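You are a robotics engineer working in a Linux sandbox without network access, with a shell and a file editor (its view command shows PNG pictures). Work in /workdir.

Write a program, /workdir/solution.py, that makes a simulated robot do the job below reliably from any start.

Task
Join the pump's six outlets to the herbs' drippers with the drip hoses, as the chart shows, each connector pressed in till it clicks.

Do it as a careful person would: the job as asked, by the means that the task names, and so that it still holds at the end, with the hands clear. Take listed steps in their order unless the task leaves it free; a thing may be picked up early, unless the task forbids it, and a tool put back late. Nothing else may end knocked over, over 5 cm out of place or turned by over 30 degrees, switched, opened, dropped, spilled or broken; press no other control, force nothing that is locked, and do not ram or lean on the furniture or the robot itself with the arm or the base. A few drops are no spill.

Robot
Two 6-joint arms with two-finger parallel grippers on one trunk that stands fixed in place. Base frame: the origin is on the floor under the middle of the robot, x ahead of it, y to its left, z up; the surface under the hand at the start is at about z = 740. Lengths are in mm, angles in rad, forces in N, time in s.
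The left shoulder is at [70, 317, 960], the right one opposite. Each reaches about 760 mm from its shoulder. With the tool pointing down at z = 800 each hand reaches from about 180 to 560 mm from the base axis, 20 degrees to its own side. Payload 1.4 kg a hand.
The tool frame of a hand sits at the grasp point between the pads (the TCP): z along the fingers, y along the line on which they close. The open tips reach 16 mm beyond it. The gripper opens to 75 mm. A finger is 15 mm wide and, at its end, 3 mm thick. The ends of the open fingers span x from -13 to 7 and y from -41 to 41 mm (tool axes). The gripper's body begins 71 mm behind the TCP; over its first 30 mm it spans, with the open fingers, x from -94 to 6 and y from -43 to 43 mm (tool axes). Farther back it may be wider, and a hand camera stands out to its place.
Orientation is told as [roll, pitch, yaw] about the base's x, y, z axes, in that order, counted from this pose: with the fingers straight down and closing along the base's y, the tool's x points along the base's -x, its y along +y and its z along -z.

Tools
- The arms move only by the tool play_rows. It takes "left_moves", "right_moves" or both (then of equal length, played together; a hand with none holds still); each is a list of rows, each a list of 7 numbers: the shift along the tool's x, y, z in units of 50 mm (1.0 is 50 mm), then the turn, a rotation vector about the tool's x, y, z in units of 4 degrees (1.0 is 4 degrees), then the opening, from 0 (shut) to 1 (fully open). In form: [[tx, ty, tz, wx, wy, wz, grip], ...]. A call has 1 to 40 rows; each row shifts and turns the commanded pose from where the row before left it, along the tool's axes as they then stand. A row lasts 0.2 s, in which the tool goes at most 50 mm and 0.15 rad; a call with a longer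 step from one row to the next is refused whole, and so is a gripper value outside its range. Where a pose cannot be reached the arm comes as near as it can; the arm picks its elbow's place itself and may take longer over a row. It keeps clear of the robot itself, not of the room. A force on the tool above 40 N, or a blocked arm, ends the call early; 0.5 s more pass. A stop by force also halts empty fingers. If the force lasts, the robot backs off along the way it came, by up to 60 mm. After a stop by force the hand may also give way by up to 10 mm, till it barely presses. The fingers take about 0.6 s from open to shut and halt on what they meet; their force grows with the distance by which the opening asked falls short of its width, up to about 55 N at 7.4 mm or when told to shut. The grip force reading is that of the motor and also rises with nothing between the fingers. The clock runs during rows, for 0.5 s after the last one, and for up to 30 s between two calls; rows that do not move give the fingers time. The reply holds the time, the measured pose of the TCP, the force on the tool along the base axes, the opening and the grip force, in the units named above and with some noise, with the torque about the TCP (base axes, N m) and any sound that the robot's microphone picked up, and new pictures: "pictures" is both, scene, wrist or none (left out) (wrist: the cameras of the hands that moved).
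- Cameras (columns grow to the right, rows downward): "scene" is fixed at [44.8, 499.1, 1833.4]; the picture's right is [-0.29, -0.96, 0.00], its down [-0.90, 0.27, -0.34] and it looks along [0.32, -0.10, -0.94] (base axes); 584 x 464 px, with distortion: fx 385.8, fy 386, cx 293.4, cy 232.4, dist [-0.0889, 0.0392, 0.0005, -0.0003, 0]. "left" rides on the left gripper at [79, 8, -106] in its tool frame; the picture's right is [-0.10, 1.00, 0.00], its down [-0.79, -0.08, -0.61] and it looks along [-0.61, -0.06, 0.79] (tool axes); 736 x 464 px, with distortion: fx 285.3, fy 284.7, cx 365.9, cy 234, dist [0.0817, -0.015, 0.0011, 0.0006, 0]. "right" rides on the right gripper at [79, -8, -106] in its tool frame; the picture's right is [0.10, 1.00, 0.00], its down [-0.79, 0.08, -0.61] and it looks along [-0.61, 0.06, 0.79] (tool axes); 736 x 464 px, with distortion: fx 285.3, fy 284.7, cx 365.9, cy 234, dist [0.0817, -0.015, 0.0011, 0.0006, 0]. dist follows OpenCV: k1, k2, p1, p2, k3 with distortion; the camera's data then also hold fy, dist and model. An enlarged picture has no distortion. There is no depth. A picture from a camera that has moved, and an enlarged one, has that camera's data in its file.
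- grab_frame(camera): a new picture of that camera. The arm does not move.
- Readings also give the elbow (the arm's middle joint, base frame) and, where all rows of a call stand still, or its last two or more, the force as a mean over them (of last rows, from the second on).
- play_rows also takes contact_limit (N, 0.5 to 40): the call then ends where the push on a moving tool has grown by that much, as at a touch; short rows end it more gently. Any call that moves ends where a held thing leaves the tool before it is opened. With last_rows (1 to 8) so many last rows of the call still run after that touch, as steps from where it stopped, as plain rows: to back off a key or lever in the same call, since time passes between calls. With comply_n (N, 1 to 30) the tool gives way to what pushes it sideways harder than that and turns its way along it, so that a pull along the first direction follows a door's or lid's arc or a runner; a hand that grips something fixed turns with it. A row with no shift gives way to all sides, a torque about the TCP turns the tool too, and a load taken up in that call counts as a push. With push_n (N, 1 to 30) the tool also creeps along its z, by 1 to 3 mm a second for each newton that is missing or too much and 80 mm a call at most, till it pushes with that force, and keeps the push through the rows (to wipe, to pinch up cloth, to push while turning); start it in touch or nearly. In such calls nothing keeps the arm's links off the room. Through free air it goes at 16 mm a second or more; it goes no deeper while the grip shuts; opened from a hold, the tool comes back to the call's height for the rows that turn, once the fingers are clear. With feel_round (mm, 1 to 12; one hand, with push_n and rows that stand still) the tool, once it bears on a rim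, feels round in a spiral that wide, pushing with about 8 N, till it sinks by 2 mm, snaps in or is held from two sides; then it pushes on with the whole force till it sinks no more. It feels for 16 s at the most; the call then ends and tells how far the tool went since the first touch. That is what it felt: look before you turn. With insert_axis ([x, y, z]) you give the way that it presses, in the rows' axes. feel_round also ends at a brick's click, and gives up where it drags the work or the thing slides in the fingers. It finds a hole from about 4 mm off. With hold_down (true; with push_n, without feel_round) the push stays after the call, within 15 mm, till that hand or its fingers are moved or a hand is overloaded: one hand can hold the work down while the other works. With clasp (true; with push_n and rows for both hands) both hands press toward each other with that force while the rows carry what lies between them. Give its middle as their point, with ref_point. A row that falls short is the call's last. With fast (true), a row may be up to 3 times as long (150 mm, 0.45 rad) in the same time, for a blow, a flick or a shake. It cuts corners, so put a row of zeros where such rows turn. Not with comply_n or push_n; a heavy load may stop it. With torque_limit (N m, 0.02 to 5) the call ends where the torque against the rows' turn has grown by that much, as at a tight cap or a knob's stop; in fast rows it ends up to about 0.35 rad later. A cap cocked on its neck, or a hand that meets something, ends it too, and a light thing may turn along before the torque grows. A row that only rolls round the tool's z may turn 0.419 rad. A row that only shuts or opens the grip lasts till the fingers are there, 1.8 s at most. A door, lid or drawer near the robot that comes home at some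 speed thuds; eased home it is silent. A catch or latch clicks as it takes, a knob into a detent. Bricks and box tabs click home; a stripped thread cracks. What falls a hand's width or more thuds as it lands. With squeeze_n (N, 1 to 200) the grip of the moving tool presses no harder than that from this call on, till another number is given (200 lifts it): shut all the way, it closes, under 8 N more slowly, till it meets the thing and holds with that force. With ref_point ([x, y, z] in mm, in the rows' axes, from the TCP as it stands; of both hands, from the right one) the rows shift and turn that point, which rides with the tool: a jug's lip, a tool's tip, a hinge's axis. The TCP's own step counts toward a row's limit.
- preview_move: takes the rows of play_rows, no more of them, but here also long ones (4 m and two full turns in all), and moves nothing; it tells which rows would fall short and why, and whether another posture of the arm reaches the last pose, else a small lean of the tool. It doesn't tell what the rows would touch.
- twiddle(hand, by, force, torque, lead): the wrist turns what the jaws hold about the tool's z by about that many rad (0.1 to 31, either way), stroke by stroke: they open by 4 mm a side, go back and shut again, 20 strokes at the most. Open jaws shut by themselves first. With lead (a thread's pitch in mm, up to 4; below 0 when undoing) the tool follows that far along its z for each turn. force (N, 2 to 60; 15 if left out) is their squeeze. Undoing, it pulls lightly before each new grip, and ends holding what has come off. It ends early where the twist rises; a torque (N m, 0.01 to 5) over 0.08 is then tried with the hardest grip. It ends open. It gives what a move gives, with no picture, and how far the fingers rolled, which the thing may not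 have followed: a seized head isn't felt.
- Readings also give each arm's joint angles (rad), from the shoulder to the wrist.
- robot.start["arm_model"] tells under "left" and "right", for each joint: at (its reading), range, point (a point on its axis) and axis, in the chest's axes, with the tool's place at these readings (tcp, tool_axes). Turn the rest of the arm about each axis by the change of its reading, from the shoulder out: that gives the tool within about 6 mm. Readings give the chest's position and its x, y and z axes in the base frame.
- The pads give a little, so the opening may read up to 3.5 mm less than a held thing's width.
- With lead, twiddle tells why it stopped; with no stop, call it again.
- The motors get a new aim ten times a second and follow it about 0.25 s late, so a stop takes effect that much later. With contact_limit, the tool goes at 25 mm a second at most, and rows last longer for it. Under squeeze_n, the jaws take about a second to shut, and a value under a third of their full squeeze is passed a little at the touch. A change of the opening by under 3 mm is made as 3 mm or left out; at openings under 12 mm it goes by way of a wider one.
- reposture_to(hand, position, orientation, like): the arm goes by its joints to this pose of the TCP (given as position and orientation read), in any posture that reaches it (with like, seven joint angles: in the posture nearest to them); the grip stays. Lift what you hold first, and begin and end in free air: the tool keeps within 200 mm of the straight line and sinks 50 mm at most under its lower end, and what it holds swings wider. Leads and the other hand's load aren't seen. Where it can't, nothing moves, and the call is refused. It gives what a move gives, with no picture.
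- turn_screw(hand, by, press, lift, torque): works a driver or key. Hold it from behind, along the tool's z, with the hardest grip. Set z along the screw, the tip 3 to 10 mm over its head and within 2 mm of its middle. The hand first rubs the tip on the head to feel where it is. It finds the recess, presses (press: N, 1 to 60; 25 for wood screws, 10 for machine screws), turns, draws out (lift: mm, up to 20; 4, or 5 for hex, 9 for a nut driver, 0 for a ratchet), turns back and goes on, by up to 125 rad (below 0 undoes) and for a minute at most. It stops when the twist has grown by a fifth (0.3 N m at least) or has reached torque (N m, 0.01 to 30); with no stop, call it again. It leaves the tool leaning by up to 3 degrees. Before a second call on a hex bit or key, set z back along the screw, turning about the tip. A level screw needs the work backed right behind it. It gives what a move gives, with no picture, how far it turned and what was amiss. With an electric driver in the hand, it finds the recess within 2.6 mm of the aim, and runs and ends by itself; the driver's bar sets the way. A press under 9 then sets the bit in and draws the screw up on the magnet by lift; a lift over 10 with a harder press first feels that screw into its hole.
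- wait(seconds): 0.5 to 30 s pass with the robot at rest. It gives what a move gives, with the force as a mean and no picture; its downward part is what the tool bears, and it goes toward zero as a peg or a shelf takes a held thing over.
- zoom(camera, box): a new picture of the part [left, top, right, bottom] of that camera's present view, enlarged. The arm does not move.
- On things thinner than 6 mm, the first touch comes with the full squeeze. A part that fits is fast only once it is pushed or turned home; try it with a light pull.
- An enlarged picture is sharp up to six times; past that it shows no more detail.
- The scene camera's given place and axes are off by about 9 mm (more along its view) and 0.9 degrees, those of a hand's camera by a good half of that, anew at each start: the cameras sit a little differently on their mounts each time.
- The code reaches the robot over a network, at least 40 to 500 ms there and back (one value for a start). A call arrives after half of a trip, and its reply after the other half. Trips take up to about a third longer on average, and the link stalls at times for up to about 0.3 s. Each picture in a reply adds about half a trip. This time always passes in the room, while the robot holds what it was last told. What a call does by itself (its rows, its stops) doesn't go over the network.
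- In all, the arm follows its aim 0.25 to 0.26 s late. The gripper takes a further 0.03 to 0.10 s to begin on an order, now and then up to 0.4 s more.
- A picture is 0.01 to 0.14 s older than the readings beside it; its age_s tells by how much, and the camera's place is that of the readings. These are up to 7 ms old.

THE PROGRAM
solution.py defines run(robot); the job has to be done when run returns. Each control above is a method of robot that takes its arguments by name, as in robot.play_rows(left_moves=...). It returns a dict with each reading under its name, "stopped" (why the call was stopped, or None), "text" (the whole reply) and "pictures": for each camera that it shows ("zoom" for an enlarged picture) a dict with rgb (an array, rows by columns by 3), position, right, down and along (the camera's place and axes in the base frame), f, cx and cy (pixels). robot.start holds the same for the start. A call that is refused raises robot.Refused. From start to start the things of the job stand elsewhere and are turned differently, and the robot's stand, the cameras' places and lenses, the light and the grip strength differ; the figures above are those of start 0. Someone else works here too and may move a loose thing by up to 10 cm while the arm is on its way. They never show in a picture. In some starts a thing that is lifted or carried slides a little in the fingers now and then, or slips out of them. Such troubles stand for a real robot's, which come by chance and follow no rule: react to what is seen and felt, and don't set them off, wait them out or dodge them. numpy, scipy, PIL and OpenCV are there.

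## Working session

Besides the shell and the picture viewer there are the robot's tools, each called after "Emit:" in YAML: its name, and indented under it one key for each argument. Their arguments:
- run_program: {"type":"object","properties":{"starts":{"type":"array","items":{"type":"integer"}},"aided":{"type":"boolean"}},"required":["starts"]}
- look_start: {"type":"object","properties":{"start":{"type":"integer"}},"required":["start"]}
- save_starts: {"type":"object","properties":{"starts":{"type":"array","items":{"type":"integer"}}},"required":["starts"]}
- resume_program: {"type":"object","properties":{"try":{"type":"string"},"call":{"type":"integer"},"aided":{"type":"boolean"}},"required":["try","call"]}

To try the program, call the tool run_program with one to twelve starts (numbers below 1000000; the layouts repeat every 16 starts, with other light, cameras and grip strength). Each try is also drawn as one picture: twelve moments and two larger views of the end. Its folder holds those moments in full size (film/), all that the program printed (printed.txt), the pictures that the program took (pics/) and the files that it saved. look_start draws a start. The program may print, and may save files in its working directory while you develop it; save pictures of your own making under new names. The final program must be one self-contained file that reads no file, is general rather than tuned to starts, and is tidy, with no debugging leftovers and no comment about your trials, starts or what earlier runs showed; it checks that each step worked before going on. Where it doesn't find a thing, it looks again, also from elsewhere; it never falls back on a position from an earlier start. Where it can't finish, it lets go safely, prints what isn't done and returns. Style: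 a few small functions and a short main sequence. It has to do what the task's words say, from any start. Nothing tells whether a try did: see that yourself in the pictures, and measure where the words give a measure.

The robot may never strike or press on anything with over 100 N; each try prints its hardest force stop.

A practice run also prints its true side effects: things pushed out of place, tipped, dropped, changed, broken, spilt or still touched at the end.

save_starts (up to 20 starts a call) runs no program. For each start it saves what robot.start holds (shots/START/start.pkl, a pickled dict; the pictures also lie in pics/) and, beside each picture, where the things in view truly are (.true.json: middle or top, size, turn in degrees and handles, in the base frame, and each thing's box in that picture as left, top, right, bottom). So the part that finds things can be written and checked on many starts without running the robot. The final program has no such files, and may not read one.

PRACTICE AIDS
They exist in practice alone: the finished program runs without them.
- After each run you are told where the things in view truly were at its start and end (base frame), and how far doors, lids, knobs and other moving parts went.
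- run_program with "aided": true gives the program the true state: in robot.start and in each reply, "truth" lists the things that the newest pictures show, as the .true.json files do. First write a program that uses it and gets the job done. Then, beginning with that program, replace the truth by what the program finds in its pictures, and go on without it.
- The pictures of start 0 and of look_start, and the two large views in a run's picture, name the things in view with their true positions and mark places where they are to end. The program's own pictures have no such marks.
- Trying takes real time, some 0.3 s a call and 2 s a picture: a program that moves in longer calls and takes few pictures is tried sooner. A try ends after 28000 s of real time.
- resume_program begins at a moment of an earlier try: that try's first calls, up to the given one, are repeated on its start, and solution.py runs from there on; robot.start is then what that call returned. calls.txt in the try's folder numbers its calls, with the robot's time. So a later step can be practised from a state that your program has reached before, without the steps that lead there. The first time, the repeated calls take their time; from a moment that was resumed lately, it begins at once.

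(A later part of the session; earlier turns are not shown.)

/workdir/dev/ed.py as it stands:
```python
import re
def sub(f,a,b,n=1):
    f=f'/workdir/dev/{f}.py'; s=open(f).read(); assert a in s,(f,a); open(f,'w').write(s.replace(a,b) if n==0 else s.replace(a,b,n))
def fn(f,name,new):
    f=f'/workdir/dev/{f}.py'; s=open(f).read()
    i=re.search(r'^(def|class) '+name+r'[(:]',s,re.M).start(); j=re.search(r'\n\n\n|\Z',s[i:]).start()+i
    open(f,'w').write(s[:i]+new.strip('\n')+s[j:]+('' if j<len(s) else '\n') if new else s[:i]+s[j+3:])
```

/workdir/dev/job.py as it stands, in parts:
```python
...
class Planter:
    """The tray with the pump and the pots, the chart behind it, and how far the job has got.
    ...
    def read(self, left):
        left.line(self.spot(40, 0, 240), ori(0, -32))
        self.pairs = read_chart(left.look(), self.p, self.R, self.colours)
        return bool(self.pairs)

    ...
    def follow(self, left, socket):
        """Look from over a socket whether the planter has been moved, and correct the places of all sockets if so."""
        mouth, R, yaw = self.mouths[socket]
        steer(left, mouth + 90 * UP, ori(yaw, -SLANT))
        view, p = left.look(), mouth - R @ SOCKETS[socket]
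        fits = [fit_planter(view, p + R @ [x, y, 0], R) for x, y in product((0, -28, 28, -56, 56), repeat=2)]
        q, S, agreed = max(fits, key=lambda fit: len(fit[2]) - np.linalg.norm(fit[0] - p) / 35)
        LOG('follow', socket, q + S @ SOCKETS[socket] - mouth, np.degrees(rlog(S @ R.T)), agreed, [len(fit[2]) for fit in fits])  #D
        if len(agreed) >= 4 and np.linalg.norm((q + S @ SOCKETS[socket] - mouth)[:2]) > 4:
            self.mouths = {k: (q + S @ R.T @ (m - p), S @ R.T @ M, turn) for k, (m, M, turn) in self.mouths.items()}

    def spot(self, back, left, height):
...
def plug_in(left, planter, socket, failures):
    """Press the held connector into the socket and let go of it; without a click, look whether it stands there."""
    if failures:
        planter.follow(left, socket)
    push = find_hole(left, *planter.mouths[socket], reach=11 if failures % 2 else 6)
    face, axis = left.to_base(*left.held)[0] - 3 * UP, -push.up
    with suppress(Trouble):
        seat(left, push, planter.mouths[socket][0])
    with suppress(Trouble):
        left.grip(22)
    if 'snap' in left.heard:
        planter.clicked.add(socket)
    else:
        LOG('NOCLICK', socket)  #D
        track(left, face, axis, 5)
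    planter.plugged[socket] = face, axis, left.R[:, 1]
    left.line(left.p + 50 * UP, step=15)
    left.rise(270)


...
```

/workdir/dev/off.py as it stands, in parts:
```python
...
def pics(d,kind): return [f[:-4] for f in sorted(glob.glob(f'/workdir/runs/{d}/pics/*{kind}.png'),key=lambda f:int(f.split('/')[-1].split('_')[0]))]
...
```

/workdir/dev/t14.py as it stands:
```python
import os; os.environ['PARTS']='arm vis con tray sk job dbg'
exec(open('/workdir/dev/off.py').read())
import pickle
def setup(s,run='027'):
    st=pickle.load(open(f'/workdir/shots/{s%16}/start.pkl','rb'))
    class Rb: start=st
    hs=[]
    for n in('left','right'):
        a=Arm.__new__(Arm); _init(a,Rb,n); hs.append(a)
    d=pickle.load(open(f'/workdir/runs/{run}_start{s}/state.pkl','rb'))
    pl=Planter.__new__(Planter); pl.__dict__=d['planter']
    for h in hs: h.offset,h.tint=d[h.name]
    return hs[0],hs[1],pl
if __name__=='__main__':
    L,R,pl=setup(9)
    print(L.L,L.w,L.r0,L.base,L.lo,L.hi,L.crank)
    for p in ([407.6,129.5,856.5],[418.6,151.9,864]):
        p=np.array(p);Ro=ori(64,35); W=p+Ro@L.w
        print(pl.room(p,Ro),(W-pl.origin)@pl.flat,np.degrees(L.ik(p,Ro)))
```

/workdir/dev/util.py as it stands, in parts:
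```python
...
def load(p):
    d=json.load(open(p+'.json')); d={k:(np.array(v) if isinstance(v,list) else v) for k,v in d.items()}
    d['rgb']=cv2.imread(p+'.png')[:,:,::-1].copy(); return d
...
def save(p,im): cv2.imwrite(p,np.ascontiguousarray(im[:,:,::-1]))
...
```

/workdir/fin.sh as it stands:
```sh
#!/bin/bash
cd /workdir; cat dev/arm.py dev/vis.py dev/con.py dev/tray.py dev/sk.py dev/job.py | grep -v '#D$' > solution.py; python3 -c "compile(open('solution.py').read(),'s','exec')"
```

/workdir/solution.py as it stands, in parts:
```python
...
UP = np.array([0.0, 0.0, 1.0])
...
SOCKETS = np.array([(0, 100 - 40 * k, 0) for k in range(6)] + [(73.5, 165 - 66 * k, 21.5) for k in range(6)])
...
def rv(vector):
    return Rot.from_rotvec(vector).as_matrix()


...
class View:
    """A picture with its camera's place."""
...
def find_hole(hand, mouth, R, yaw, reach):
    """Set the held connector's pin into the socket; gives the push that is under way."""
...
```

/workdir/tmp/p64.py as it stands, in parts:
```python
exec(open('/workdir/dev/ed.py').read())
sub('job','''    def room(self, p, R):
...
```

```bash
cd /workdir; cat > tmp/p65.py <<'EOF'
exec(open('/workdir/dev/ed.py').read())
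sub('job','''        """Look from over a socket whether the planter has been moved, and correct the places of all sockets if so."""
''','''        """The places of all sockets, corrected if a look from over this one shows that the planter has been moved."""
''')
sub('job','''        q, S, agreed = max(fits, key=lambda fit: len(fit[2]) - np.linalg.norm(fit[0] - p) / 35)
''','''        fits = [(q, S, set(agreed) - set(self.plugged)) for q, S, agreed in fits]
        q, S, agreed = max(fits, key=lambda fit: len(fit[2]) - np.linalg.norm(fit[0] - p) / 35)
''')
sub('job','''        if len(agreed) >= 4 and np.linalg.norm((q + S @ SOCKETS[socket] - mouth)[:2]) > 4:
            self.mouths = {k: (q + S @ R.T @ (m - p), S @ R.T @ M, turn) for k, (m, M, turn) in self.mouths.items()}
''','''        if len(agreed) < 4 or np.linalg.norm((q + S @ SOCKETS[socket] - mouth)[:2]) < 4:
            return self.mouths
        return {k: (q + S @ R.T @ (m - p), S @ R.T @ M, turn) for k, (m, M, turn) in self.mouths.items()}
''')
sub('job','''    if failures:
        planter.follow(left, socket)
    push = find_hole(left, *planter.mouths[socket], reach=11 if failures % 2 else 6)
''','''    mouths = planter.follow(left, socket) if failures else planter.mouths
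    push = find_hole(left, *mouths[socket], reach=11 if failures % 2 else 6)
    planter.mouths = mouths
''')
EOF
python3 tmp/p65.py; sed -n '/    def follow/,/    def spot/p;/^def plug_in/,/^def plug_first_end/p' dev/job.py; cat > dev/t65.py <<'EOF'
exec(open('/workdir/dev/t14.py').read().split("if __name__")[0])
def steer(*a): pass
P=pics('060_start624','left')
R=rv(np.radians(-2.9)*UP); p=np.array([324,333,791.])
class L:
    def look(s): v=load(s.f); return v if isinstance(v,View) else View(v)
l=L()
for f,plugged,d in ((P[-7],{},(0,0,0)),(P[-8],{},(30,-20,0)),(P[-5],{1,6,0,7,4,8,5,10},(0,0,0)),(P[-3],{1,6,0,7,4,8,5,10},(0,0,0))):
    pl=Planter(); pl.plugged=dict.fromkeys(plugged); pl.mouths={k:(p+d+R@SOCKETS[k],R,0) for k in range(12)}; l.f=f
    m=pl.follow(l,9); print(f[-9:],m is pl.mouths,(m[9][0]-pl.mouths[9][0]).round())
EOF
python3 dev/t65.py | cut -c1-140; mkdir -p dev/old/v62; cp dev/{arm,vis,con,tray,sk,job}.py dev/old/v62/; cp solution.py dev/old/v60/solution.py; ./fin.sh; python3 dev/lint.py; diff dev/old/v60/solution.py solution.py | wc -l
```

```text
    def follow(self, left, socket):
        """The places of all sockets, corrected if a look from over this one shows that the planter has been moved."""
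        mouth, R, yaw = self.mouths[socket]
        steer(left, mouth + 90 * UP, ori(yaw, -SLANT))
        view, p = left.look(), mouth - R @ SOCKETS[socket]
        fits = [fit_planter(view, p + R @ [x, y, 0], R) for x, y in product((0, -28, 28, -56, 56), repeat=2)]
        fits = [(q, S, set(agreed) - set(self.plugged)) for q, S, agreed in fits]
        q, S, agreed = max(fits, key=lambda fit: len(fit[2]) - np.linalg.norm(fit[0] - p) / 35)
        LOG('follow', socket, q + S @ SOCKETS[socket] - mouth, np.degrees(rlog(S @ R.T)), agreed, [len(fit[2]) for fit in fits])  #D
        if len(agreed) < 4 or np.linalg.norm((q + S @ SOCKETS[socket] - mouth)[:2]) < 4:
            return self.mouths
        return {k: (q + S @ R.T @ (m - p), S @ R.T @ M, turn) for k, (m, M, turn) in self.mouths.items()}

    def spot(self, back, left, height):
def plug_in(left, planter, socket, failures):
    """Press the held connector into the socket and let go of it; without a click, look whether it stands there."""
    mouths = planter.follow(left, socket) if failures else planter.mouths
    push = find_hole(left, *mouths[socket], reach=11 if failures % 2 else 6)
    planter.mouths = mouths
    face, axis = left.to_base(*left.held)[0] - 3 * UP, -push.up
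    with suppress(Trouble):
        seat(left, push, planter.mouths[socket][0])
    with suppress(Trouble):
        left.grip(22)
    if 'snap' in left.heard:
        planter.clicked.add(socket)
    else:
        LOG('NOCLICK', socket)  #D
        track(left, face, axis, 5)
    planter.plugged[socket] = face, axis, left.R[:, 1]
    left.line(left.p + 50 * UP, step=15)
    left.rise(270)


def plug_first_end(right, left, planter, socket, failures):
follow 9 [ 0.23 -2.71  3.14] [ 1.66 -3.16 -2.31] {np.int64(5), np.int64(8), np.int64(9), np.int64(10), np.int64(11)} [5, 2, 1, 1, 3, 1, 1, 0
/043_left True [0. 0. 0.]
follow 9 [-32.03  15.74   0.08] [ 0.77 -0.94 -3.  ] {np.int64(3), np.int64(4), np.int64(5), np.int64(7), np.int64(8), np.int64(9), np.int64(
/040_left False [-32.  16.   0.]
follow 9 [-14.68   3.61   3.98] [-0.09 -0.    0.26] {np.int64(11)} [1, 1, 0, 1, 0, 1, 0, 1, 0, 0, 0, 0, 1, 0, 1, 0, 1, 0, 0, 0, 0, 1, 1, 1, 
/799_left True [0. 0. 0.]
follow 9 [-10.32  -2.78  -0.41] [ 0.02 -0.02 -0.22] {np.int64(11)} [1, 1, 0, 0, 1, 1, 0, 1, 0, 1, 0, 1, 1, 1, 1, 0, 1, 0, 1, 1, 0, 1, 0, 1, 
/886_left True [0. 0. 0.]
unused def run
unused global run
unknown attrs set()
21
```

Emit:
run_program:
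  starts: [631,633,634,635,638,639,640,641,642,643,644,645]

```text
start 631: the program ran to its end; ended at 1338 s after 1008 calls; force stops 0; side effects: none; picture: runs/062_start631/film.png
truly, at the start (base frame, mm): drip hose middle [402.0, -15.0, 742.0]; hose connector middle [308.0, -35.0, 747.0], turned 88.0 degrees; hose connector middle [308.0, 5.0, 747.0], turned -88.0 degrees; drip hose middle [254.0, 717.0, 742.0]; hose connector middle [270.0, 811.0, 747.0], turned -24.0 degrees; hose connector middle [307.0, 797.0, 747.0], turned 161.0 degrees; drip hose middle [365.0, 719.0, 742.0]; hose connector middle [352.0, 813.0, 747.0], turned -6.0 degrees; hose connector middle [392.0, 811.0, 747.0], turned 178.0 degrees; drip hose middle [446.0, 713.0, 742.0]; hose connector middle [430.0, 807.0, 747.0], turned -5.0 degrees; hose connector middle [471.0, 805.0, 747.0], turned -180.0 degrees; drip hose middle [322.0, 48.0, 742.0]; hose connector middle [230.0, 21.0, 747.0], turned 93.0 degrees; hose connector middle [227.0, 61.0, 747.0], turned -83.0 degrees; drip hose middle [466.0, -83.0, 742.0]
truly, at the end (base frame, mm): drip hose middle [334.0, 427.0, 840.0]; hose connector middle [326.0, 447.0, 833.0], turned -12.0 degrees; hose connector middle [255.0, 452.0, 807.0], turned -58.0 degrees; drip hose middle [319.0, 230.0, 837.0]; hose connector middle [243.0, 253.0, 807.0], turned 101.0 degrees; hose connector middle [314.0, 249.0, 833.0], turned -10.0 degrees; drip hose middle [263.0, 243.0, 873.0]; hose connector middle [247.0, 333.0, 807.0], turned 74.0 degrees; hose connector middle [310.0, 184.0, 833.0], turned -11.0 degrees; drip hose middle [301.0, 304.0, 863.0]; hose connector middle [250.0, 372.0, 807.0], turned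 60.0 degrees; hose connector middle [318.0, 316.0, 833.0], turned -11.0 degrees; drip hose middle [328.0, 449.0, 839.0]; hose connector middle [252.0, 413.0, 807.0], turned 167.0 degrees; hose connector middle [330.0, 513.0, 833.0], turned -29.0 degrees; drip hose middle [324.0, 315.0, 853.0]

start 633: the program ran to its end; ended at 1352 s after 1054 calls; force stops 0; side effects: none; picture: runs/062_start633/film.png
truly, at the start (base frame, mm): drip hose middle [402.0, -16.0, 742.0]; hose connector middle [308.0, -35.0, 747.0], turned 87.0 degrees; hose connector middle [308.0, 5.0, 747.0], turned -88.0 degrees; drip hose middle [289.0, 716.0, 742.0]; hose connector middle [265.0, 809.0, 747.0], turned 0.0 degrees; hose connector middle [305.0, 811.0, 747.0], turned -175.0 degrees; drip hose middle [352.0, 725.0, 742.0]; hose connector middle [340.0, 820.0, 747.0], turned -8.0 degrees; hose connector middle [380.0, 816.0, 747.0], turned 177.0 degrees; drip hose middle [448.0, 715.0, 742.0]; hose connector middle [430.0, 808.0, 747.0], turned -3.0 degrees; hose connector middle [471.0, 808.0, 747.0], turned -179.0 degrees; drip hose middle [456.0, 39.0, 742.0]; hose connector middle [363.0, 61.0, 747.0], turned 63.0 degrees; hose connector middle [380.0, 97.0, 747.0], turned -113.0 degrees; drip hose middle [319.0, -90.0, 742.0]
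truly, at the end (base frame, mm): drip hose middle [314.0, 460.0, 878.0]; hose connector middle [320.0, 497.0, 833.0], turned -30.0 degrees; hose connector middle [248.0, 492.0, 807.0], turned -78.0 degrees; drip hose middle [342.0, 278.0, 839.0]; hose connector middle [264.0, 293.0, 807.0], turned 101.0 degrees; hose connector middle [335.0, 299.0, 833.0], turned -27.0 degrees; drip hose middle [295.0, 358.0, 866.0]; hose connector middle [330.0, 365.0, 833.0], turned -24.0 degrees; hose connector middle [254.0, 413.0, 807.0], turned -107.0 degrees; drip hose middle [306.0, 306.0, 895.0]; hose connector middle [257.0, 372.0, 807.0], turned 46.0 degrees; hose connector middle [340.0, 234.0, 833.0], turned -75.0 degrees; drip hose middle [326.0, 491.0, 861.0]; hose connector middle [315.0, 562.0, 833.0], turned -30.0 degrees; hose connector middle [252.0, 452.0, 807.0], turned -14.0 degrees; drip hose middle [336.0, 363.0, 857.0]

start 634: the program ran to its end; ended at 1458 s after 1057 calls; force stops 0; side effects: none; picture: runs/062_start634/film.png
truly, at the start (base frame, mm): drip hose middle [367.0, -82.0, 745.0]; hose connector middle [276.0, -115.0, 747.0], turned 93.0 degrees; hose connector middle [273.0, -75.0, 747.0], turned 95.0 degrees; drip hose middle [356.0, 638.0, 742.0]; hose connector middle [320.0, 727.0, 747.0], turned 8.0 degrees; hose connector middle [360.0, 734.0, 747.0], turned -167.0 degrees; drip hose middle [430.0, 661.0, 742.0]; hose connector middle [405.0, 753.0, 747.0], turned 1.0 degrees; hose connector middle [445.0, 755.0, 747.0], turned -174.0 degrees; drip hose middle [507.0, 677.0, 742.0]; hose connector middle [487.0, 771.0, 747.0], turned -2.0 degrees; hose connector middle [527.0, 771.0, 747.0], turned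 -177.0 degrees; drip hose middle [410.0, -57.0, 743.0]; hose connector middle [322.0, -18.0, 747.0], turned 50.0 degrees; hose connector middle [346.0, 14.0, 747.0], turned -125.0 degrees; drip hose middle [469.0, -134.0, 743.0]
truly, at the end (base frame, mm): drip hose middle [388.0, 258.0, 832.0]; hose connector middle [313.0, 230.0, 808.0], turned 148.0 degrees; hose connector middle [387.0, 322.0, 833.0], turned -16.0 degrees; drip hose middle [389.0, 162.0, 845.0]; hose connector middle [314.0, 190.0, 807.0], turned 98.0 degrees; hose connector middle [386.0, 190.0, 833.0], turned -17.0 degrees; drip hose middle [363.0, 242.0, 853.0]; hose connector middle [315.0, 311.0, 807.0], turned 65.0 degrees; drip hose middle [347.0, 199.0, 885.0]; hose connector middle [314.0, 270.0, 808.0], turned 51.0 degrees; hose connector middle [384.0, 125.0, 833.0], turned -17.0 degrees; drip hose middle [395.0, 386.0, 855.0]; hose connector middle [389.0, 454.0, 833.0], turned -21.0 degrees; hose connector middle [316.0, 351.0, 807.0], turned -15.0 degrees; drip hose middle [396.0, 365.0, 848.0]; hose connector middle [388.0, 389.0, 833.0], turned -16.0 degrees

start 635: the program ran to its end; ended at 1348 s after 1030 calls; force stops 0; side effects: none; picture: runs/062_start635/film.png
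truly, at the start (base frame, mm): drip hose middle [529.0, -53.0, 743.0]; hose connector middle [472.0, -135.0, 747.0], turned 126.0 degrees; hose connector middle [435.0, -80.0, 751.0], turned -87.0 degrees; drip hose middle [290.0, 665.0, 742.0]; hose connector middle [312.0, 757.0, 747.0], turned -28.0 degrees; hose connector middle [348.0, 740.0, 747.0], turned 157.0 degrees; drip hose middle [414.0, 649.0, 742.0]; hose connector middle [400.0, 743.0, 747.0], turned -6.0 degrees; hose connector middle [440.0, 741.0, 747.0], turned 179.0 degrees; drip hose middle [499.0, 664.0, 742.0]; hose connector middle [473.0, 756.0, 747.0], turned 1.0 degrees; hose connector middle [513.0, 759.0, 747.0], turned -174.0 degrees; drip hose middle [492.0, 50.0, 742.0]; hose connector middle [407.0, 6.0, 747.0], turned 104.0 degrees; hose connector middle [396.0, 44.0, 747.0], turned -72.0 degrees; drip hose middle [403.0, -71.0, 743.0]
truly, at the end (base frame, mm): drip hose middle [377.0, 408.0, 839.0]; hose connector middle [369.0, 432.0, 833.0], turned -28.0 degrees; hose connector middle [298.0, 427.0, 807.0], turned -78.0 degrees; drip hose middle [390.0, 204.0, 844.0]; hose connector middle [312.0, 228.0, 807.0], turned 66.0 degrees; hose connector middle [383.0, 234.0, 833.0], turned -22.0 degrees; drip hose middle [355.0, 281.0, 854.0]; hose connector middle [303.0, 347.0, 807.0], turned 65.0 degrees; hose connector middle [378.0, 300.0, 834.0], turned -24.0 degrees; drip hose middle [330.0, 225.0, 882.0]; hose connector middle [305.0, 308.0, 807.0], turned 31.0 degrees; hose connector middle [388.0, 168.0, 833.0], turned -25.0 degrees; drip hose middle [375.0, 434.0, 838.0]; hose connector middle [300.0, 388.0, 807.0], turned 119.0 degrees; hose connector middle [365.0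, 497.0, 833.0], turned -29.0 degrees; drip hose middle [378.0, 299.0, 828.0]

start 638: the program ran to its end; ended at 1768 s after 1026 calls; force stops 0; side effects: none; picture: runs/062_start638/film.png
truly, at the start (base frame, mm): drip hose middle [452.0, -63.0, 744.0]; hose connector middle [358.0, -85.0, 747.0], turned 75.0 degrees; hose connector middle [358.0, -45.0, 747.0], turned -43.0 degrees; drip hose middle [359.0, 640.0, 742.0]; hose connector middle [321.0, 728.0, 747.0], turned 9.0 degrees; hose connector middle [361.0, 737.0, 747.0], turned -166.0 degrees; drip hose middle [416.0, 677.0, 742.0]; hose connector middle [397.0, 772.0, 747.0], turned -4.0 degrees; hose connector middle [437.0, 770.0, 747.0], turned -177.0 degrees; drip hose middle [498.0, 663.0, 742.0]; hose connector middle [478.0, 756.0, 747.0], turned -2.0 degrees; hose connector middle [518.0, 756.0, 747.0], turned -178.0 degrees; drip hose middle [394.0, -14.0, 743.0]; hose connector middle [301.0, 12.0, 747.0], turned 58.0 degrees; hose connector middle [321.0, 47.0, 747.0], turned -101.0 degrees; drip hose middle [452.0, -133.0, 742.0]
truly, at the end (base frame, mm): drip hose middle [379.0, 405.0, 861.0]; hose connector middle [313.0, 440.0, 807.0], turned 99.0 degrees; hose connector middle [385.0, 443.0, 833.0], turned -30.0 degrees; drip hose middle [347.0, 246.0, 882.0]; hose connector middle [318.0, 320.0, 807.0], turned 56.0 degrees; hose connector middle [396.0, 178.0, 834.0], turned -8.0 degrees; drip hose middle [397.0, 212.0, 849.0]; hose connector middle [322.0, 240.0, 807.0], turned 101.0 degrees; hose connector middle [394.0, 245.0, 833.0], turned -28.0 degrees; drip hose middle [367.0, 293.0, 853.0]; hose connector middle [317.0, 360.0, 807.0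], turned 66.0 degrees; hose connector middle [391.0, 311.0, 833.0], turned -26.0 degrees; drip hose middle [387.0, 446.0, 840.0]; hose connector middle [315.0, 400.0, 807.0], turned 166.0 degrees; hose connector middle [382.0, 508.0, 833.0], turned -12.0 degrees; drip hose middle [393.0, 309.0, 830.0]

start 639: the program ran to its end; ended at 1426 s after 1031 calls; force stops 0; side effects: none; picture: runs/062_start639/film.png
truly, at the start (base frame, mm): drip hose middle [383.0, -74.0, 742.0]; hose connector middle [289.0, -89.0, 747.0], turned 85.0 degrees; hose connector middle [291.0, -49.0, 747.0], turned -91.0 degrees; drip hose middle [354.0, 678.0, 742.0]; hose connector middle [326.0, 769.0, 747.0], turned 3.0 degrees; hose connector middle [367.0, 772.0, 747.0], turned -173.0 degrees; drip hose middle [434.0, 680.0, 742.0]; hose connector middle [406.0, 771.0, 747.0], turned 3.0 degrees; hose connector middle [446.0, 775.0, 747.0], turned -172.0 degrees; drip hose middle [505.0, 668.0, 742.0]; hose connector middle [487.0, 761.0, 747.0], turned -3.0 degrees; hose connector middle [527.0, 761.0, 747.0], turned -179.0 degrees; drip hose middle [456.0, -11.0, 742.0]; hose connector middle [364.0, 16.0, 747.0], turned 59.0 degrees; hose connector middle [384.0, 52.0, 747.0], turned -116.0 degrees; drip hose middle [503.0, -178.0, 742.0]
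truly, at the end (base frame, mm): drip hose middle [370.0, 388.0, 863.0]; hose connector middle [308.0, 430.0, 807.0], turned 95.0 degrees; hose connector middle [380.0, 425.0, 833.0], turned -20.0 degrees; drip hose middle [354.0, 277.0, 864.0]; hose connector middle [304.0, 350.0, 807.0], turned 20.0 degrees; hose connector middle [372.0, 293.0, 834.0], turned -15.0 degrees; drip hose middle [363.0, 190.0, 843.0]; hose connector middle [297.0, 230.0, 807.0], turned 77.0 degrees; hose connector middle [369.0, 227.0, 834.0], turned -17.0 degrees; drip hose middle [320.0, 215.0, 873.0]; hose connector middle [301.0, 310.0, 807.0], turned 52.0 degrees; hose connector middle [365.0, 161.0, 834.0], turned -14.0 degrees; drip hose middle [386.0, 424.0, 850.0]; hose connector middle [384.0, 491.0, 834.0], turned -37.0 degrees; hose connector middle [306.0, 390.0, 807.0], turned 4.0 degrees; drip hose middle [377.0, 293.0, 849.0]

start 640: the program ran to its end; ended at 1561 s after 990 calls; force stops 0; side effects: none; picture: runs/062_start640/film.png
truly, at the start (base frame, mm): drip hose middle [376.0, -34.0, 743.0]; hose connector middle [292.0, -78.0, 747.0], turned 93.0 degrees; hose connector middle [281.0, -40.0, 747.0], turned -72.0 degrees; drip hose middle [314.0, 666.0, 742.0]; hose connector middle [318.0, 762.0, 747.0], turned -16.0 degrees; hose connector middle [357.0, 752.0, 747.0], turned 168.0 degrees; drip hose middle [398.0, 678.0, 742.0]; hose connector middle [401.0, 773.0, 747.0], turned -17.0 degrees; hose connector middle [440.0, 763.0, 747.0], turned 168.0 degrees; drip hose middle [505.0, 661.0, 742.0]; hose connector middle [486.0, 754.0, 747.0], turned -3.0 degrees; hose connector middle [526.0, 754.0, 747.0], turned -178.0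 degrees; drip hose middle [444.0, -8.0, 743.0]; hose connector middle [356.0, 28.0, 747.0], turned 48.0 degrees; hose connector middle [379.0, 62.0, 747.0], turned -81.0 degrees; drip hose middle [515.0, -126.0, 742.0]
truly, at the end (base frame, mm): drip hose middle [379.0, 384.0, 859.0]; hose connector middle [322.0, 431.0, 807.0], turned 71.0 degrees; hose connector middle [393.0, 427.0, 834.0], turned -53.0 degrees; drip hose middle [340.0, 214.0, 870.0]; hose connector middle [315.0, 312.0, 807.0], turned 52.0 degrees; hose connector middle [380.0, 164.0, 833.0], turned -12.0 degrees; drip hose middle [351.0, 288.0, 874.0]; hose connector middle [387.0, 295.0, 833.0], turned -16.0 degrees; hose connector middle [318.0, 352.0, 807.0], turned -99.0 degrees; drip hose middle [390.0, 208.0, 838.0]; hose connector middle [383.0, 229.0, 833.0], turned -12.0 degrees; hose connector middle [312.0, 232.0, 807.0], turned -57.0 degrees; drip hose middle [399.0, 431.0, 836.0]; hose connector middle [320.0, 392.0, 807.0], turned 126.0 degrees; hose connector middle [397.0, 493.0, 833.0], turned -20.0 degrees; drip hose middle [393.0, 295.0, 849.0]

start 641: the program ran to its end; ended at 1492 s after 1070 calls; force stops 0; side effects: none; picture: runs/062_start641/film.png
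truly, at the start (base frame, mm): drip hose middle [499.0, -119.0, 744.0]; hose connector middle [406.0, -120.0, 748.0], turned 54.0 degrees; hose connector middle [408.0, -95.0, 747.0], turned 74.0 degrees; drip hose middle [387.0, 600.0, 742.0]; hose connector middle [377.0, 695.0, 747.0], turned -9.0 degrees; hose connector middle [417.0, 691.0, 747.0], turned 176.0 degrees; drip hose middle [476.0, 627.0, 742.0]; hose connector middle [455.0, 720.0, 747.0], turned -1.0 degrees; hose connector middle [495.0, 721.0, 747.0], turned -177.0 degrees; drip hose middle [570.0, 619.0, 742.0]; hose connector middle [540.0, 709.0, 747.0], turned 4.0 degrees; hose connector middle [580.0, 714.0, 747.0], turned -171.0 degrees; drip hose middle [520.0, -33.0, 742.0]; hose connector middle [425.0, -45.0, 747.0], turned 83.0 degrees; hose connector middle [429.0, -5.0, 747.0], turned -93.0 degrees; drip hose middle [440.0, -155.0, 743.0]
truly, at the end (base frame, mm): drip hose middle [421.0, 360.0, 839.0]; hose connector middle [350.0, 310.0, 807.0], turned 142.0 degrees; hose connector middle [409.0, 422.0, 833.0], turned -24.0 degrees; drip hose middle [450.0, 135.0, 844.0]; hose connector middle [441.0, 160.0, 833.0], turned -14.0 degrees; hose connector middle [369.0, 151.0, 807.0], turned -72.0 degrees; drip hose middle [417.0, 216.0, 857.0]; hose connector middle [355.0, 270.0, 807.0], turned 113.0 degrees; hose connector middle [433.0, 226.0, 833.0], turned -14.0 degrees; drip hose middle [389.0, 138.0, 868.0]; hose connector middle [359.0, 230.0, 807.0], turned 52.0 degrees; hose connector middle [448.0, 95.0, 833.0], turned -14.0 degrees; drip hose middle [422.0, 341.0, 843.0]; hose connector middle [346.0, 349.0, 807.0], turned 128.0 degrees; hose connector middle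 [417.0, 357.0, 833.0], turned 152.0 degrees; drip hose middle [442.0, 230.0, 849.0]

start 642: the program ran to its end; ended at 1598 s after 1117 calls; force stops 0; side effects: none; picture: runs/062_start642/film.png
truly, at the start (base frame, mm): drip hose middle [377.0, -65.0, 742.0]; hose connector middle [282.0, -78.0, 747.0], turned 83.0 degrees; hose connector middle [285.0, -38.0, 747.0], turned -92.0 degrees; drip hose middle [299.0, 645.0, 742.0]; hose connector middle [316.0, 739.0, 747.0], turned -25.0 degrees; hose connector middle [354.0, 724.0, 747.0], turned 160.0 degrees; drip hose middle [430.0, 663.0, 742.0]; hose connector middle [410.0, 756.0, 747.0], turned -2.0 degrees; hose connector middle [450.0, 756.0, 747.0], turned -178.0 degrees; drip hose middle [506.0, 684.0, 742.0]; hose connector middle [483.0, 777.0, 747.0], turned 0.0 degrees; hose connector middle [523.0, 778.0, 747.0], turned -176.0 degrees; drip hose middle [470.0, 62.0, 744.0]; hose connector middle [377.0, 46.0, 747.0], turned -70.0 degrees; hose connector middle [376.0, 85.0, 747.0], turned 94.0 degrees; drip hose middle [454.0, -164.0, 742.0]
truly, at the end (base frame, mm): drip hose middle [372.0, 426.0, 836.0]; hose connector middle [298.0, 384.0, 807.0], turned 145.0 degrees; hose connector middle [369.0, 489.0, 833.0], turned -37.0 degrees; drip hose middle [335.0, 280.0, 859.0]; hose connector middle [369.0, 291.0, 833.0], turned -29.0 degrees; hose connector middle [297.0, 345.0, 807.0], turned -112.0 degrees; drip hose middle [375.0, 195.0, 844.0]; hose connector middle [298.0, 224.0, 807.0], turned 52.0 degrees; hose connector middle [369.0, 225.0, 833.0], turned -29.0 degrees; drip hose middle [321.0, 222.0, 885.0]; hose connector middle [297.0, 304.0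, 807.0], turned 26.0 degrees; hose connector middle [369.0, 159.0, 833.0], turned -14.0 degrees; drip hose middle [358.0, 387.0, 860.0]; hose connector middle [297.0, 424.0, 807.0], turned 100.0 degrees; hose connector middle [369.0, 423.0, 833.0], turned -32.0 degrees; drip hose middle [377.0, 291.0, 850.0]

start 643: the program ran to its end; ended at 1785 s after 1127 calls; force stops 0; side effects: none; picture: runs/062_start643/film.png
truly, at the start (base frame, mm): drip hose middle [426.0, -112.0, 742.0]; hose connector middle [342.0, -157.0, 747.0], turned 104.0 degrees; hose connector middle [331.0, -118.0, 747.0], turned -72.0 degrees; drip hose middle [427.0, 619.0, 744.0]; hose connector middle [386.0, 705.0, 747.0], turned 11.0 degrees; hose connector middle [424.0, 715.0, 747.0], turned 15.0 degrees; drip hose middle [482.0, 613.0, 742.0]; hose connector middle [460.0, 706.0, 747.0], turned -2.0 degrees; hose connector middle [500.0, 706.0, 747.0], turned -177.0 degrees; drip hose middle [556.0, 624.0, 742.0]; hose connector middle [534.0, 716.0, 747.0], turned -1.0 degrees; hose connector middle [574.0, 717.0, 747.0], turned -176.0 degrees; drip hose middle [547.0, 64.0, 745.0]; hose connector middle [475.0, 3.0, 747.0], turned -60.0 degrees; hose connector middle [454.0, 37.0, 747.0], turned 123.0 degrees; drip hose middle [590.0, -178.0, 742.0]
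truly, at the end (base frame, mm): drip hose middle [431.0, 390.0, 852.0]; hose connector middle [417.0, 453.0, 833.0], turned -24.0 degrees; hose connector middle [352.0, 344.0, 807.0], turned -10.0 degrees; drip hose middle [443.0, 163.0, 848.0]; hose connector middle [434.0, 190.0, 833.0], turned -32.0 degrees; hose connector middle [363.0, 184.0, 807.0], turned -70.0 degrees; drip hose middle [388.0, 254.0, 862.0]; hose connector middle [430.0, 256.0, 833.0], turned -20.0 degrees; hose connector middle [355.0, 305.0, 807.0], turned -101.0 degrees; drip hose middle [401.0, 200.0, 889.0]; hose connector middle [438.0, 124.0, 833.0], turned -20.0 degrees; hose connector middle [356.0, 264.0, 808.0], turned -117.0 degrees; drip hose middle [415.0, 352.0, 862.0]; hose connector middle [350.0, 384.0, 807.0], turned 90.0 degrees; hose connector middle [421.0, 388.0, 833.0], turned -8.0 degrees; drip hose middle [430.0, 255.0, 831.0]

start 644: the program ran to its end; ended at 1547 s after 1253 calls; force stops 0; side effects: none; picture: runs/062_start644/film.png
truly, at the start (base frame, mm): drip hose middle [349.0, -40.0, 743.0]; hose connector middle [253.0, -49.0, 747.0], turned 80.0 degrees; hose connector middle [260.0, -9.0, 747.0], turned 53.0 degrees; drip hose middle [341.0, 655.0, 742.0]; hose connector middle [336.0, 751.0, 747.0], turned -12.0 degrees; hose connector middle [376.0, 744.0, 747.0], turned 173.0 degrees; drip hose middle [430.0, 663.0, 742.0]; hose connector middle [410.0, 756.0, 747.0], turned -2.0 degrees; hose connector middle [450.0, 756.0, 747.0], turned -178.0 degrees; drip hose middle [498.0, 663.0, 742.0]; hose connector middle [478.0, 756.0, 747.0], turned -2.0 degrees; hose connector middle [518.0, 756.0, 747.0], turned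 -178.0 degrees; drip hose middle [522.0, 37.0, 742.0]; hose connector middle [427.0, 25.0, 747.0], turned 84.0 degrees; hose connector middle [430.0, 65.0, 747.0], turned -93.0 degrees; drip hose middle [435.0, -43.0, 743.0]
truly, at the end (base frame, mm): drip hose middle [384.0, 448.0, 845.0]; hose connector middle [380.0, 515.0, 834.0], turned -22.0 degrees; hose connector middle [306.0, 412.0, 807.0], turned -51.0 degrees; drip hose middle [378.0, 222.0, 843.0]; hose connector middle [302.0, 252.0, 807.0], turned 69.0 degrees; hose connector middle [374.0, 251.0, 833.0], turned -23.0 degrees; drip hose middle [355.0, 300.0, 863.0]; hose connector middle [305.0, 372.0, 807.0], turned 24.0 degrees; hose connector middle [375.0, 317.0, 834.0], turned -31.0 degrees; drip hose middle [337.0, 261.0, 888.0]; hose connector middle [372.0, 185.0, 833.0], turned -14.0 degrees; hose connector middle [303.0, 332.0, 807.0], turned -102.0 degrees; drip hose middle [389.0, 430.0, 841.0]; hose connector middle [378.0, 449.0, 833.0], turned -24.0 degrees; hose connector middle [307.0, 452.0, 807.0], turned -56.0 degrees; drip hose middle [379.0, 316.0, 829.0]

start 645: the program ran to its end; ended at 1766 s after 1161 calls; force stops 0; side effects: none; picture: runs/062_start645/film.png
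truly, at the start (base frame, mm): drip hose middle [370.0, -88.0, 743.0]; hose connector middle [276.0, -105.0, 747.0], turned 9.0 degrees; hose connector middle [277.0, -65.0, 747.0], turned -91.0 degrees; drip hose middle [312.0, 659.0, 742.0]; hose connector middle [311.0, 755.0, 747.0], turned -14.0 degrees; hose connector middle [350.0, 747.0, 747.0], turned 171.0 degrees; drip hose middle [406.0, 676.0, 742.0]; hose connector middle [394.0, 771.0, 747.0], turned -7.0 degrees; hose connector middle [434.0, 768.0, 747.0], turned 178.0 degrees; drip hose middle [514.0, 663.0, 742.0]; hose connector middle [486.0, 754.0, 747.0], turned 3.0 degrees; hose connector middle [526.0, 758.0, 747.0], turned -173.0 degrees; drip hose middle [501.0, 30.0, 742.0]; hose connector middle [415.0, -12.0, 747.0], turned 102.0 degrees; hose connector middle [405.0, 27.0, 747.0], turned -73.0 degrees; drip hose middle [481.0, -115.0, 743.0]
truly, at the end (base frame, mm): drip hose middle [381.0, 402.0, 887.0]; hose connector middle [395.0, 427.0, 833.0], turned -12.0 degrees; hose connector middle [323.0, 428.0, 807.0], turned -68.0 degrees; drip hose middle [360.0, 238.0, 889.0]; hose connector middle [396.0, 164.0, 833.0], turned -13.0 degrees; hose connector middle [323.0, 308.0, 807.0], turned -108.0 degrees; drip hose middle [389.0, 196.0, 836.0]; hose connector middle [324.0, 228.0, 807.0], turned 123.0 degrees; hose connector middle [396.0, 229.0, 834.0], turned -31.0 degrees; drip hose middle [378.0, 280.0, 864.0]; hose connector middle [324.0, 348.0, 808.0], turned 38.0 degrees; hose connector middle [395.0, 296.0, 833.0], turned -14.0 degrees; drip hose middle [404.0, 427.0, 848.0]; hose connector middle [324.0, 388.0, 807.0], turned 106.0 degrees; hose connector middle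 [395.0, 493.0, 833.0], turned -32.0 degrees; drip hose middle [402.0, 295.0, 851.0]
```

```bash
cd /workdir; cmp solution.py runs/062_start645/solution.py && echo 'same file as run 062'; python3 dev/lint.py; wc -c runs/062_start*/printed.txt | tail -13; grep -n -i -E 'open\(|truth|imwrite|pickle|LOG|#D|start [0-9]|trial' solution.py | head; grep -n '#' solution.py | cut -c1-150; python3 - <<'EOF'
from PIL import Image, ImageDraw
S=[631,633,634,635,638,639,640,641,642,643,644,645]
im=Image.new('RGB',(4*500,3*400))
for k,s in enumerate(S):
    import glob
    g=Image.open(sorted(glob.glob(f'/workdir/runs/062_start{s}/film/*.png'))[-1]).convert('RGB')
    w,h=g.size; g=g.crop((int(w*.16),int(h*.12),int(w*.86),int(h*.82))).resize((500,400),Image.LANCZOS)
    ImageDraw.Draw(g).text((4,4),str(s),fill='yellow'); im.paste(g,(500*(k%4),400*(k//4)))
im.save('/workdir/tmp/ends2.jpg',quality=93)
EOF
```

```text
same file as run 062
unused def run
unused global run
unknown attrs set()
0 runs/062_start631/printed.txt
0 runs/062_start633/printed.txt
0 runs/062_start634/printed.txt
0 runs/062_start635/printed.txt
0 runs/062_start638/printed.txt
0 runs/062_start639/printed.txt
0 runs/062_start640/printed.txt
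0 runs/062_start641/printed.txt
0 runs/062_start642/printed.txt
0 runs/062_start643/printed.txt
0 runs/062_start644/printed.txt
0 runs/062_start645/printed.txt
0 total
56:def rlog(R):
144:        row = np.r_[self.R.T @ (p - self.p) / 50, np.degrees(rlog(self.R.T @ R)) / 4, np.clip(self.g / 75, 0, 1)]
154:        self.R = rv(part(rlog(self.Rm @ self.R.T), 0.005, 0.04)) @ self.R
239:    return int(max(np.linalg.norm(b[0] - a[0]) / step, np.linalg.norm(rlog(a[1].T @ b[1])) / 0.12) - 1e-6) + 1
243:    turn = rlog(a[1].T @ b[1])
449:        dark = cv2.morphologyEx(np.uint8(grey < low + 0.42 * (high - low)), cv2.MORPH_OPEN, np.ones((5, 5)))
543:    grey = blur(np.log(view.sample(plane((0, 0, TABLE + 56), *np.eye(3)[:2], xs, ys)).max(2) + 10), 1.5)
563:    return np.log(view.sample(grid) + 12), 1 - view.sample(grid, np.float32(hidden), 1)
22:# In the tool frame: the fingertips' corner on the camera's side; the wrist's sides; the camera, the gripper's body and the wrist.
26:# How far each joint gives under load, in rad per N mm.
28:# Rings (place along the axis, radius) of a connector's body, pin and collar.
32:# The openings that the gripper reads with each kind of hold on a connector.
34:# The angle between the fingers and a connector that they hold from behind.
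36:# How far a hose's free end trails behind a hand that drags it over the table.
38:# The direction in which the two hands can stretch a hose between them.
40:# Mouths of the six outlets and the six drippers, each from left to right, in the planter's frame (back, left, up).
42:# The order in which the pots, counted from the left, get their hoses: a joined hose tends to fall across the next pot.
50:# ---- Geometry
86:# ---- Moving the arms
278:# ---- Pictures
336:# ---- Seeing the connectors
538:# ---- Seeing the planter and the chart
679:# ---- Taking hold of connectors
803:# ---- Plugging a connector in
980:# ---- The job
```

View /workdir/tmp/ends2.jpg

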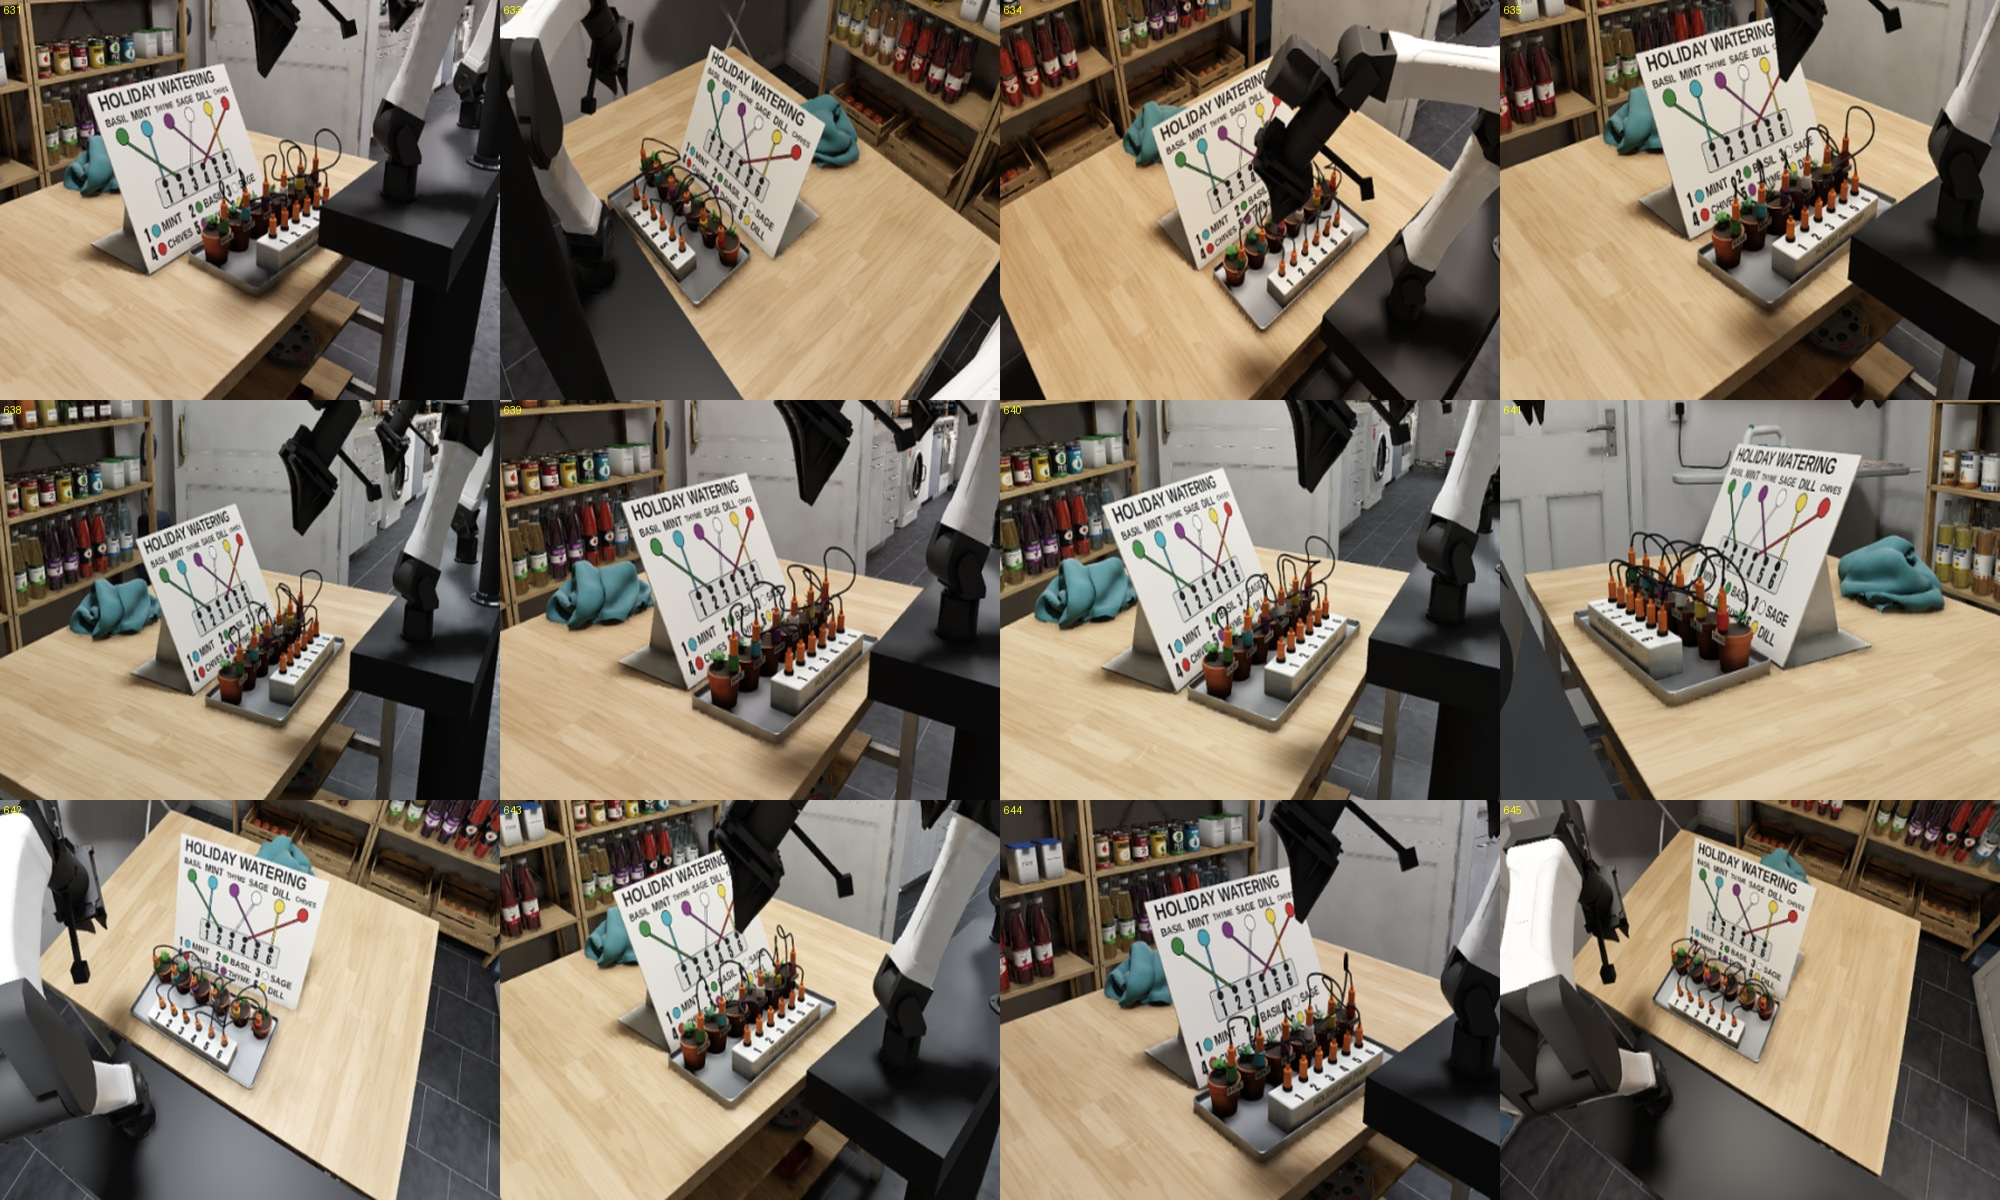

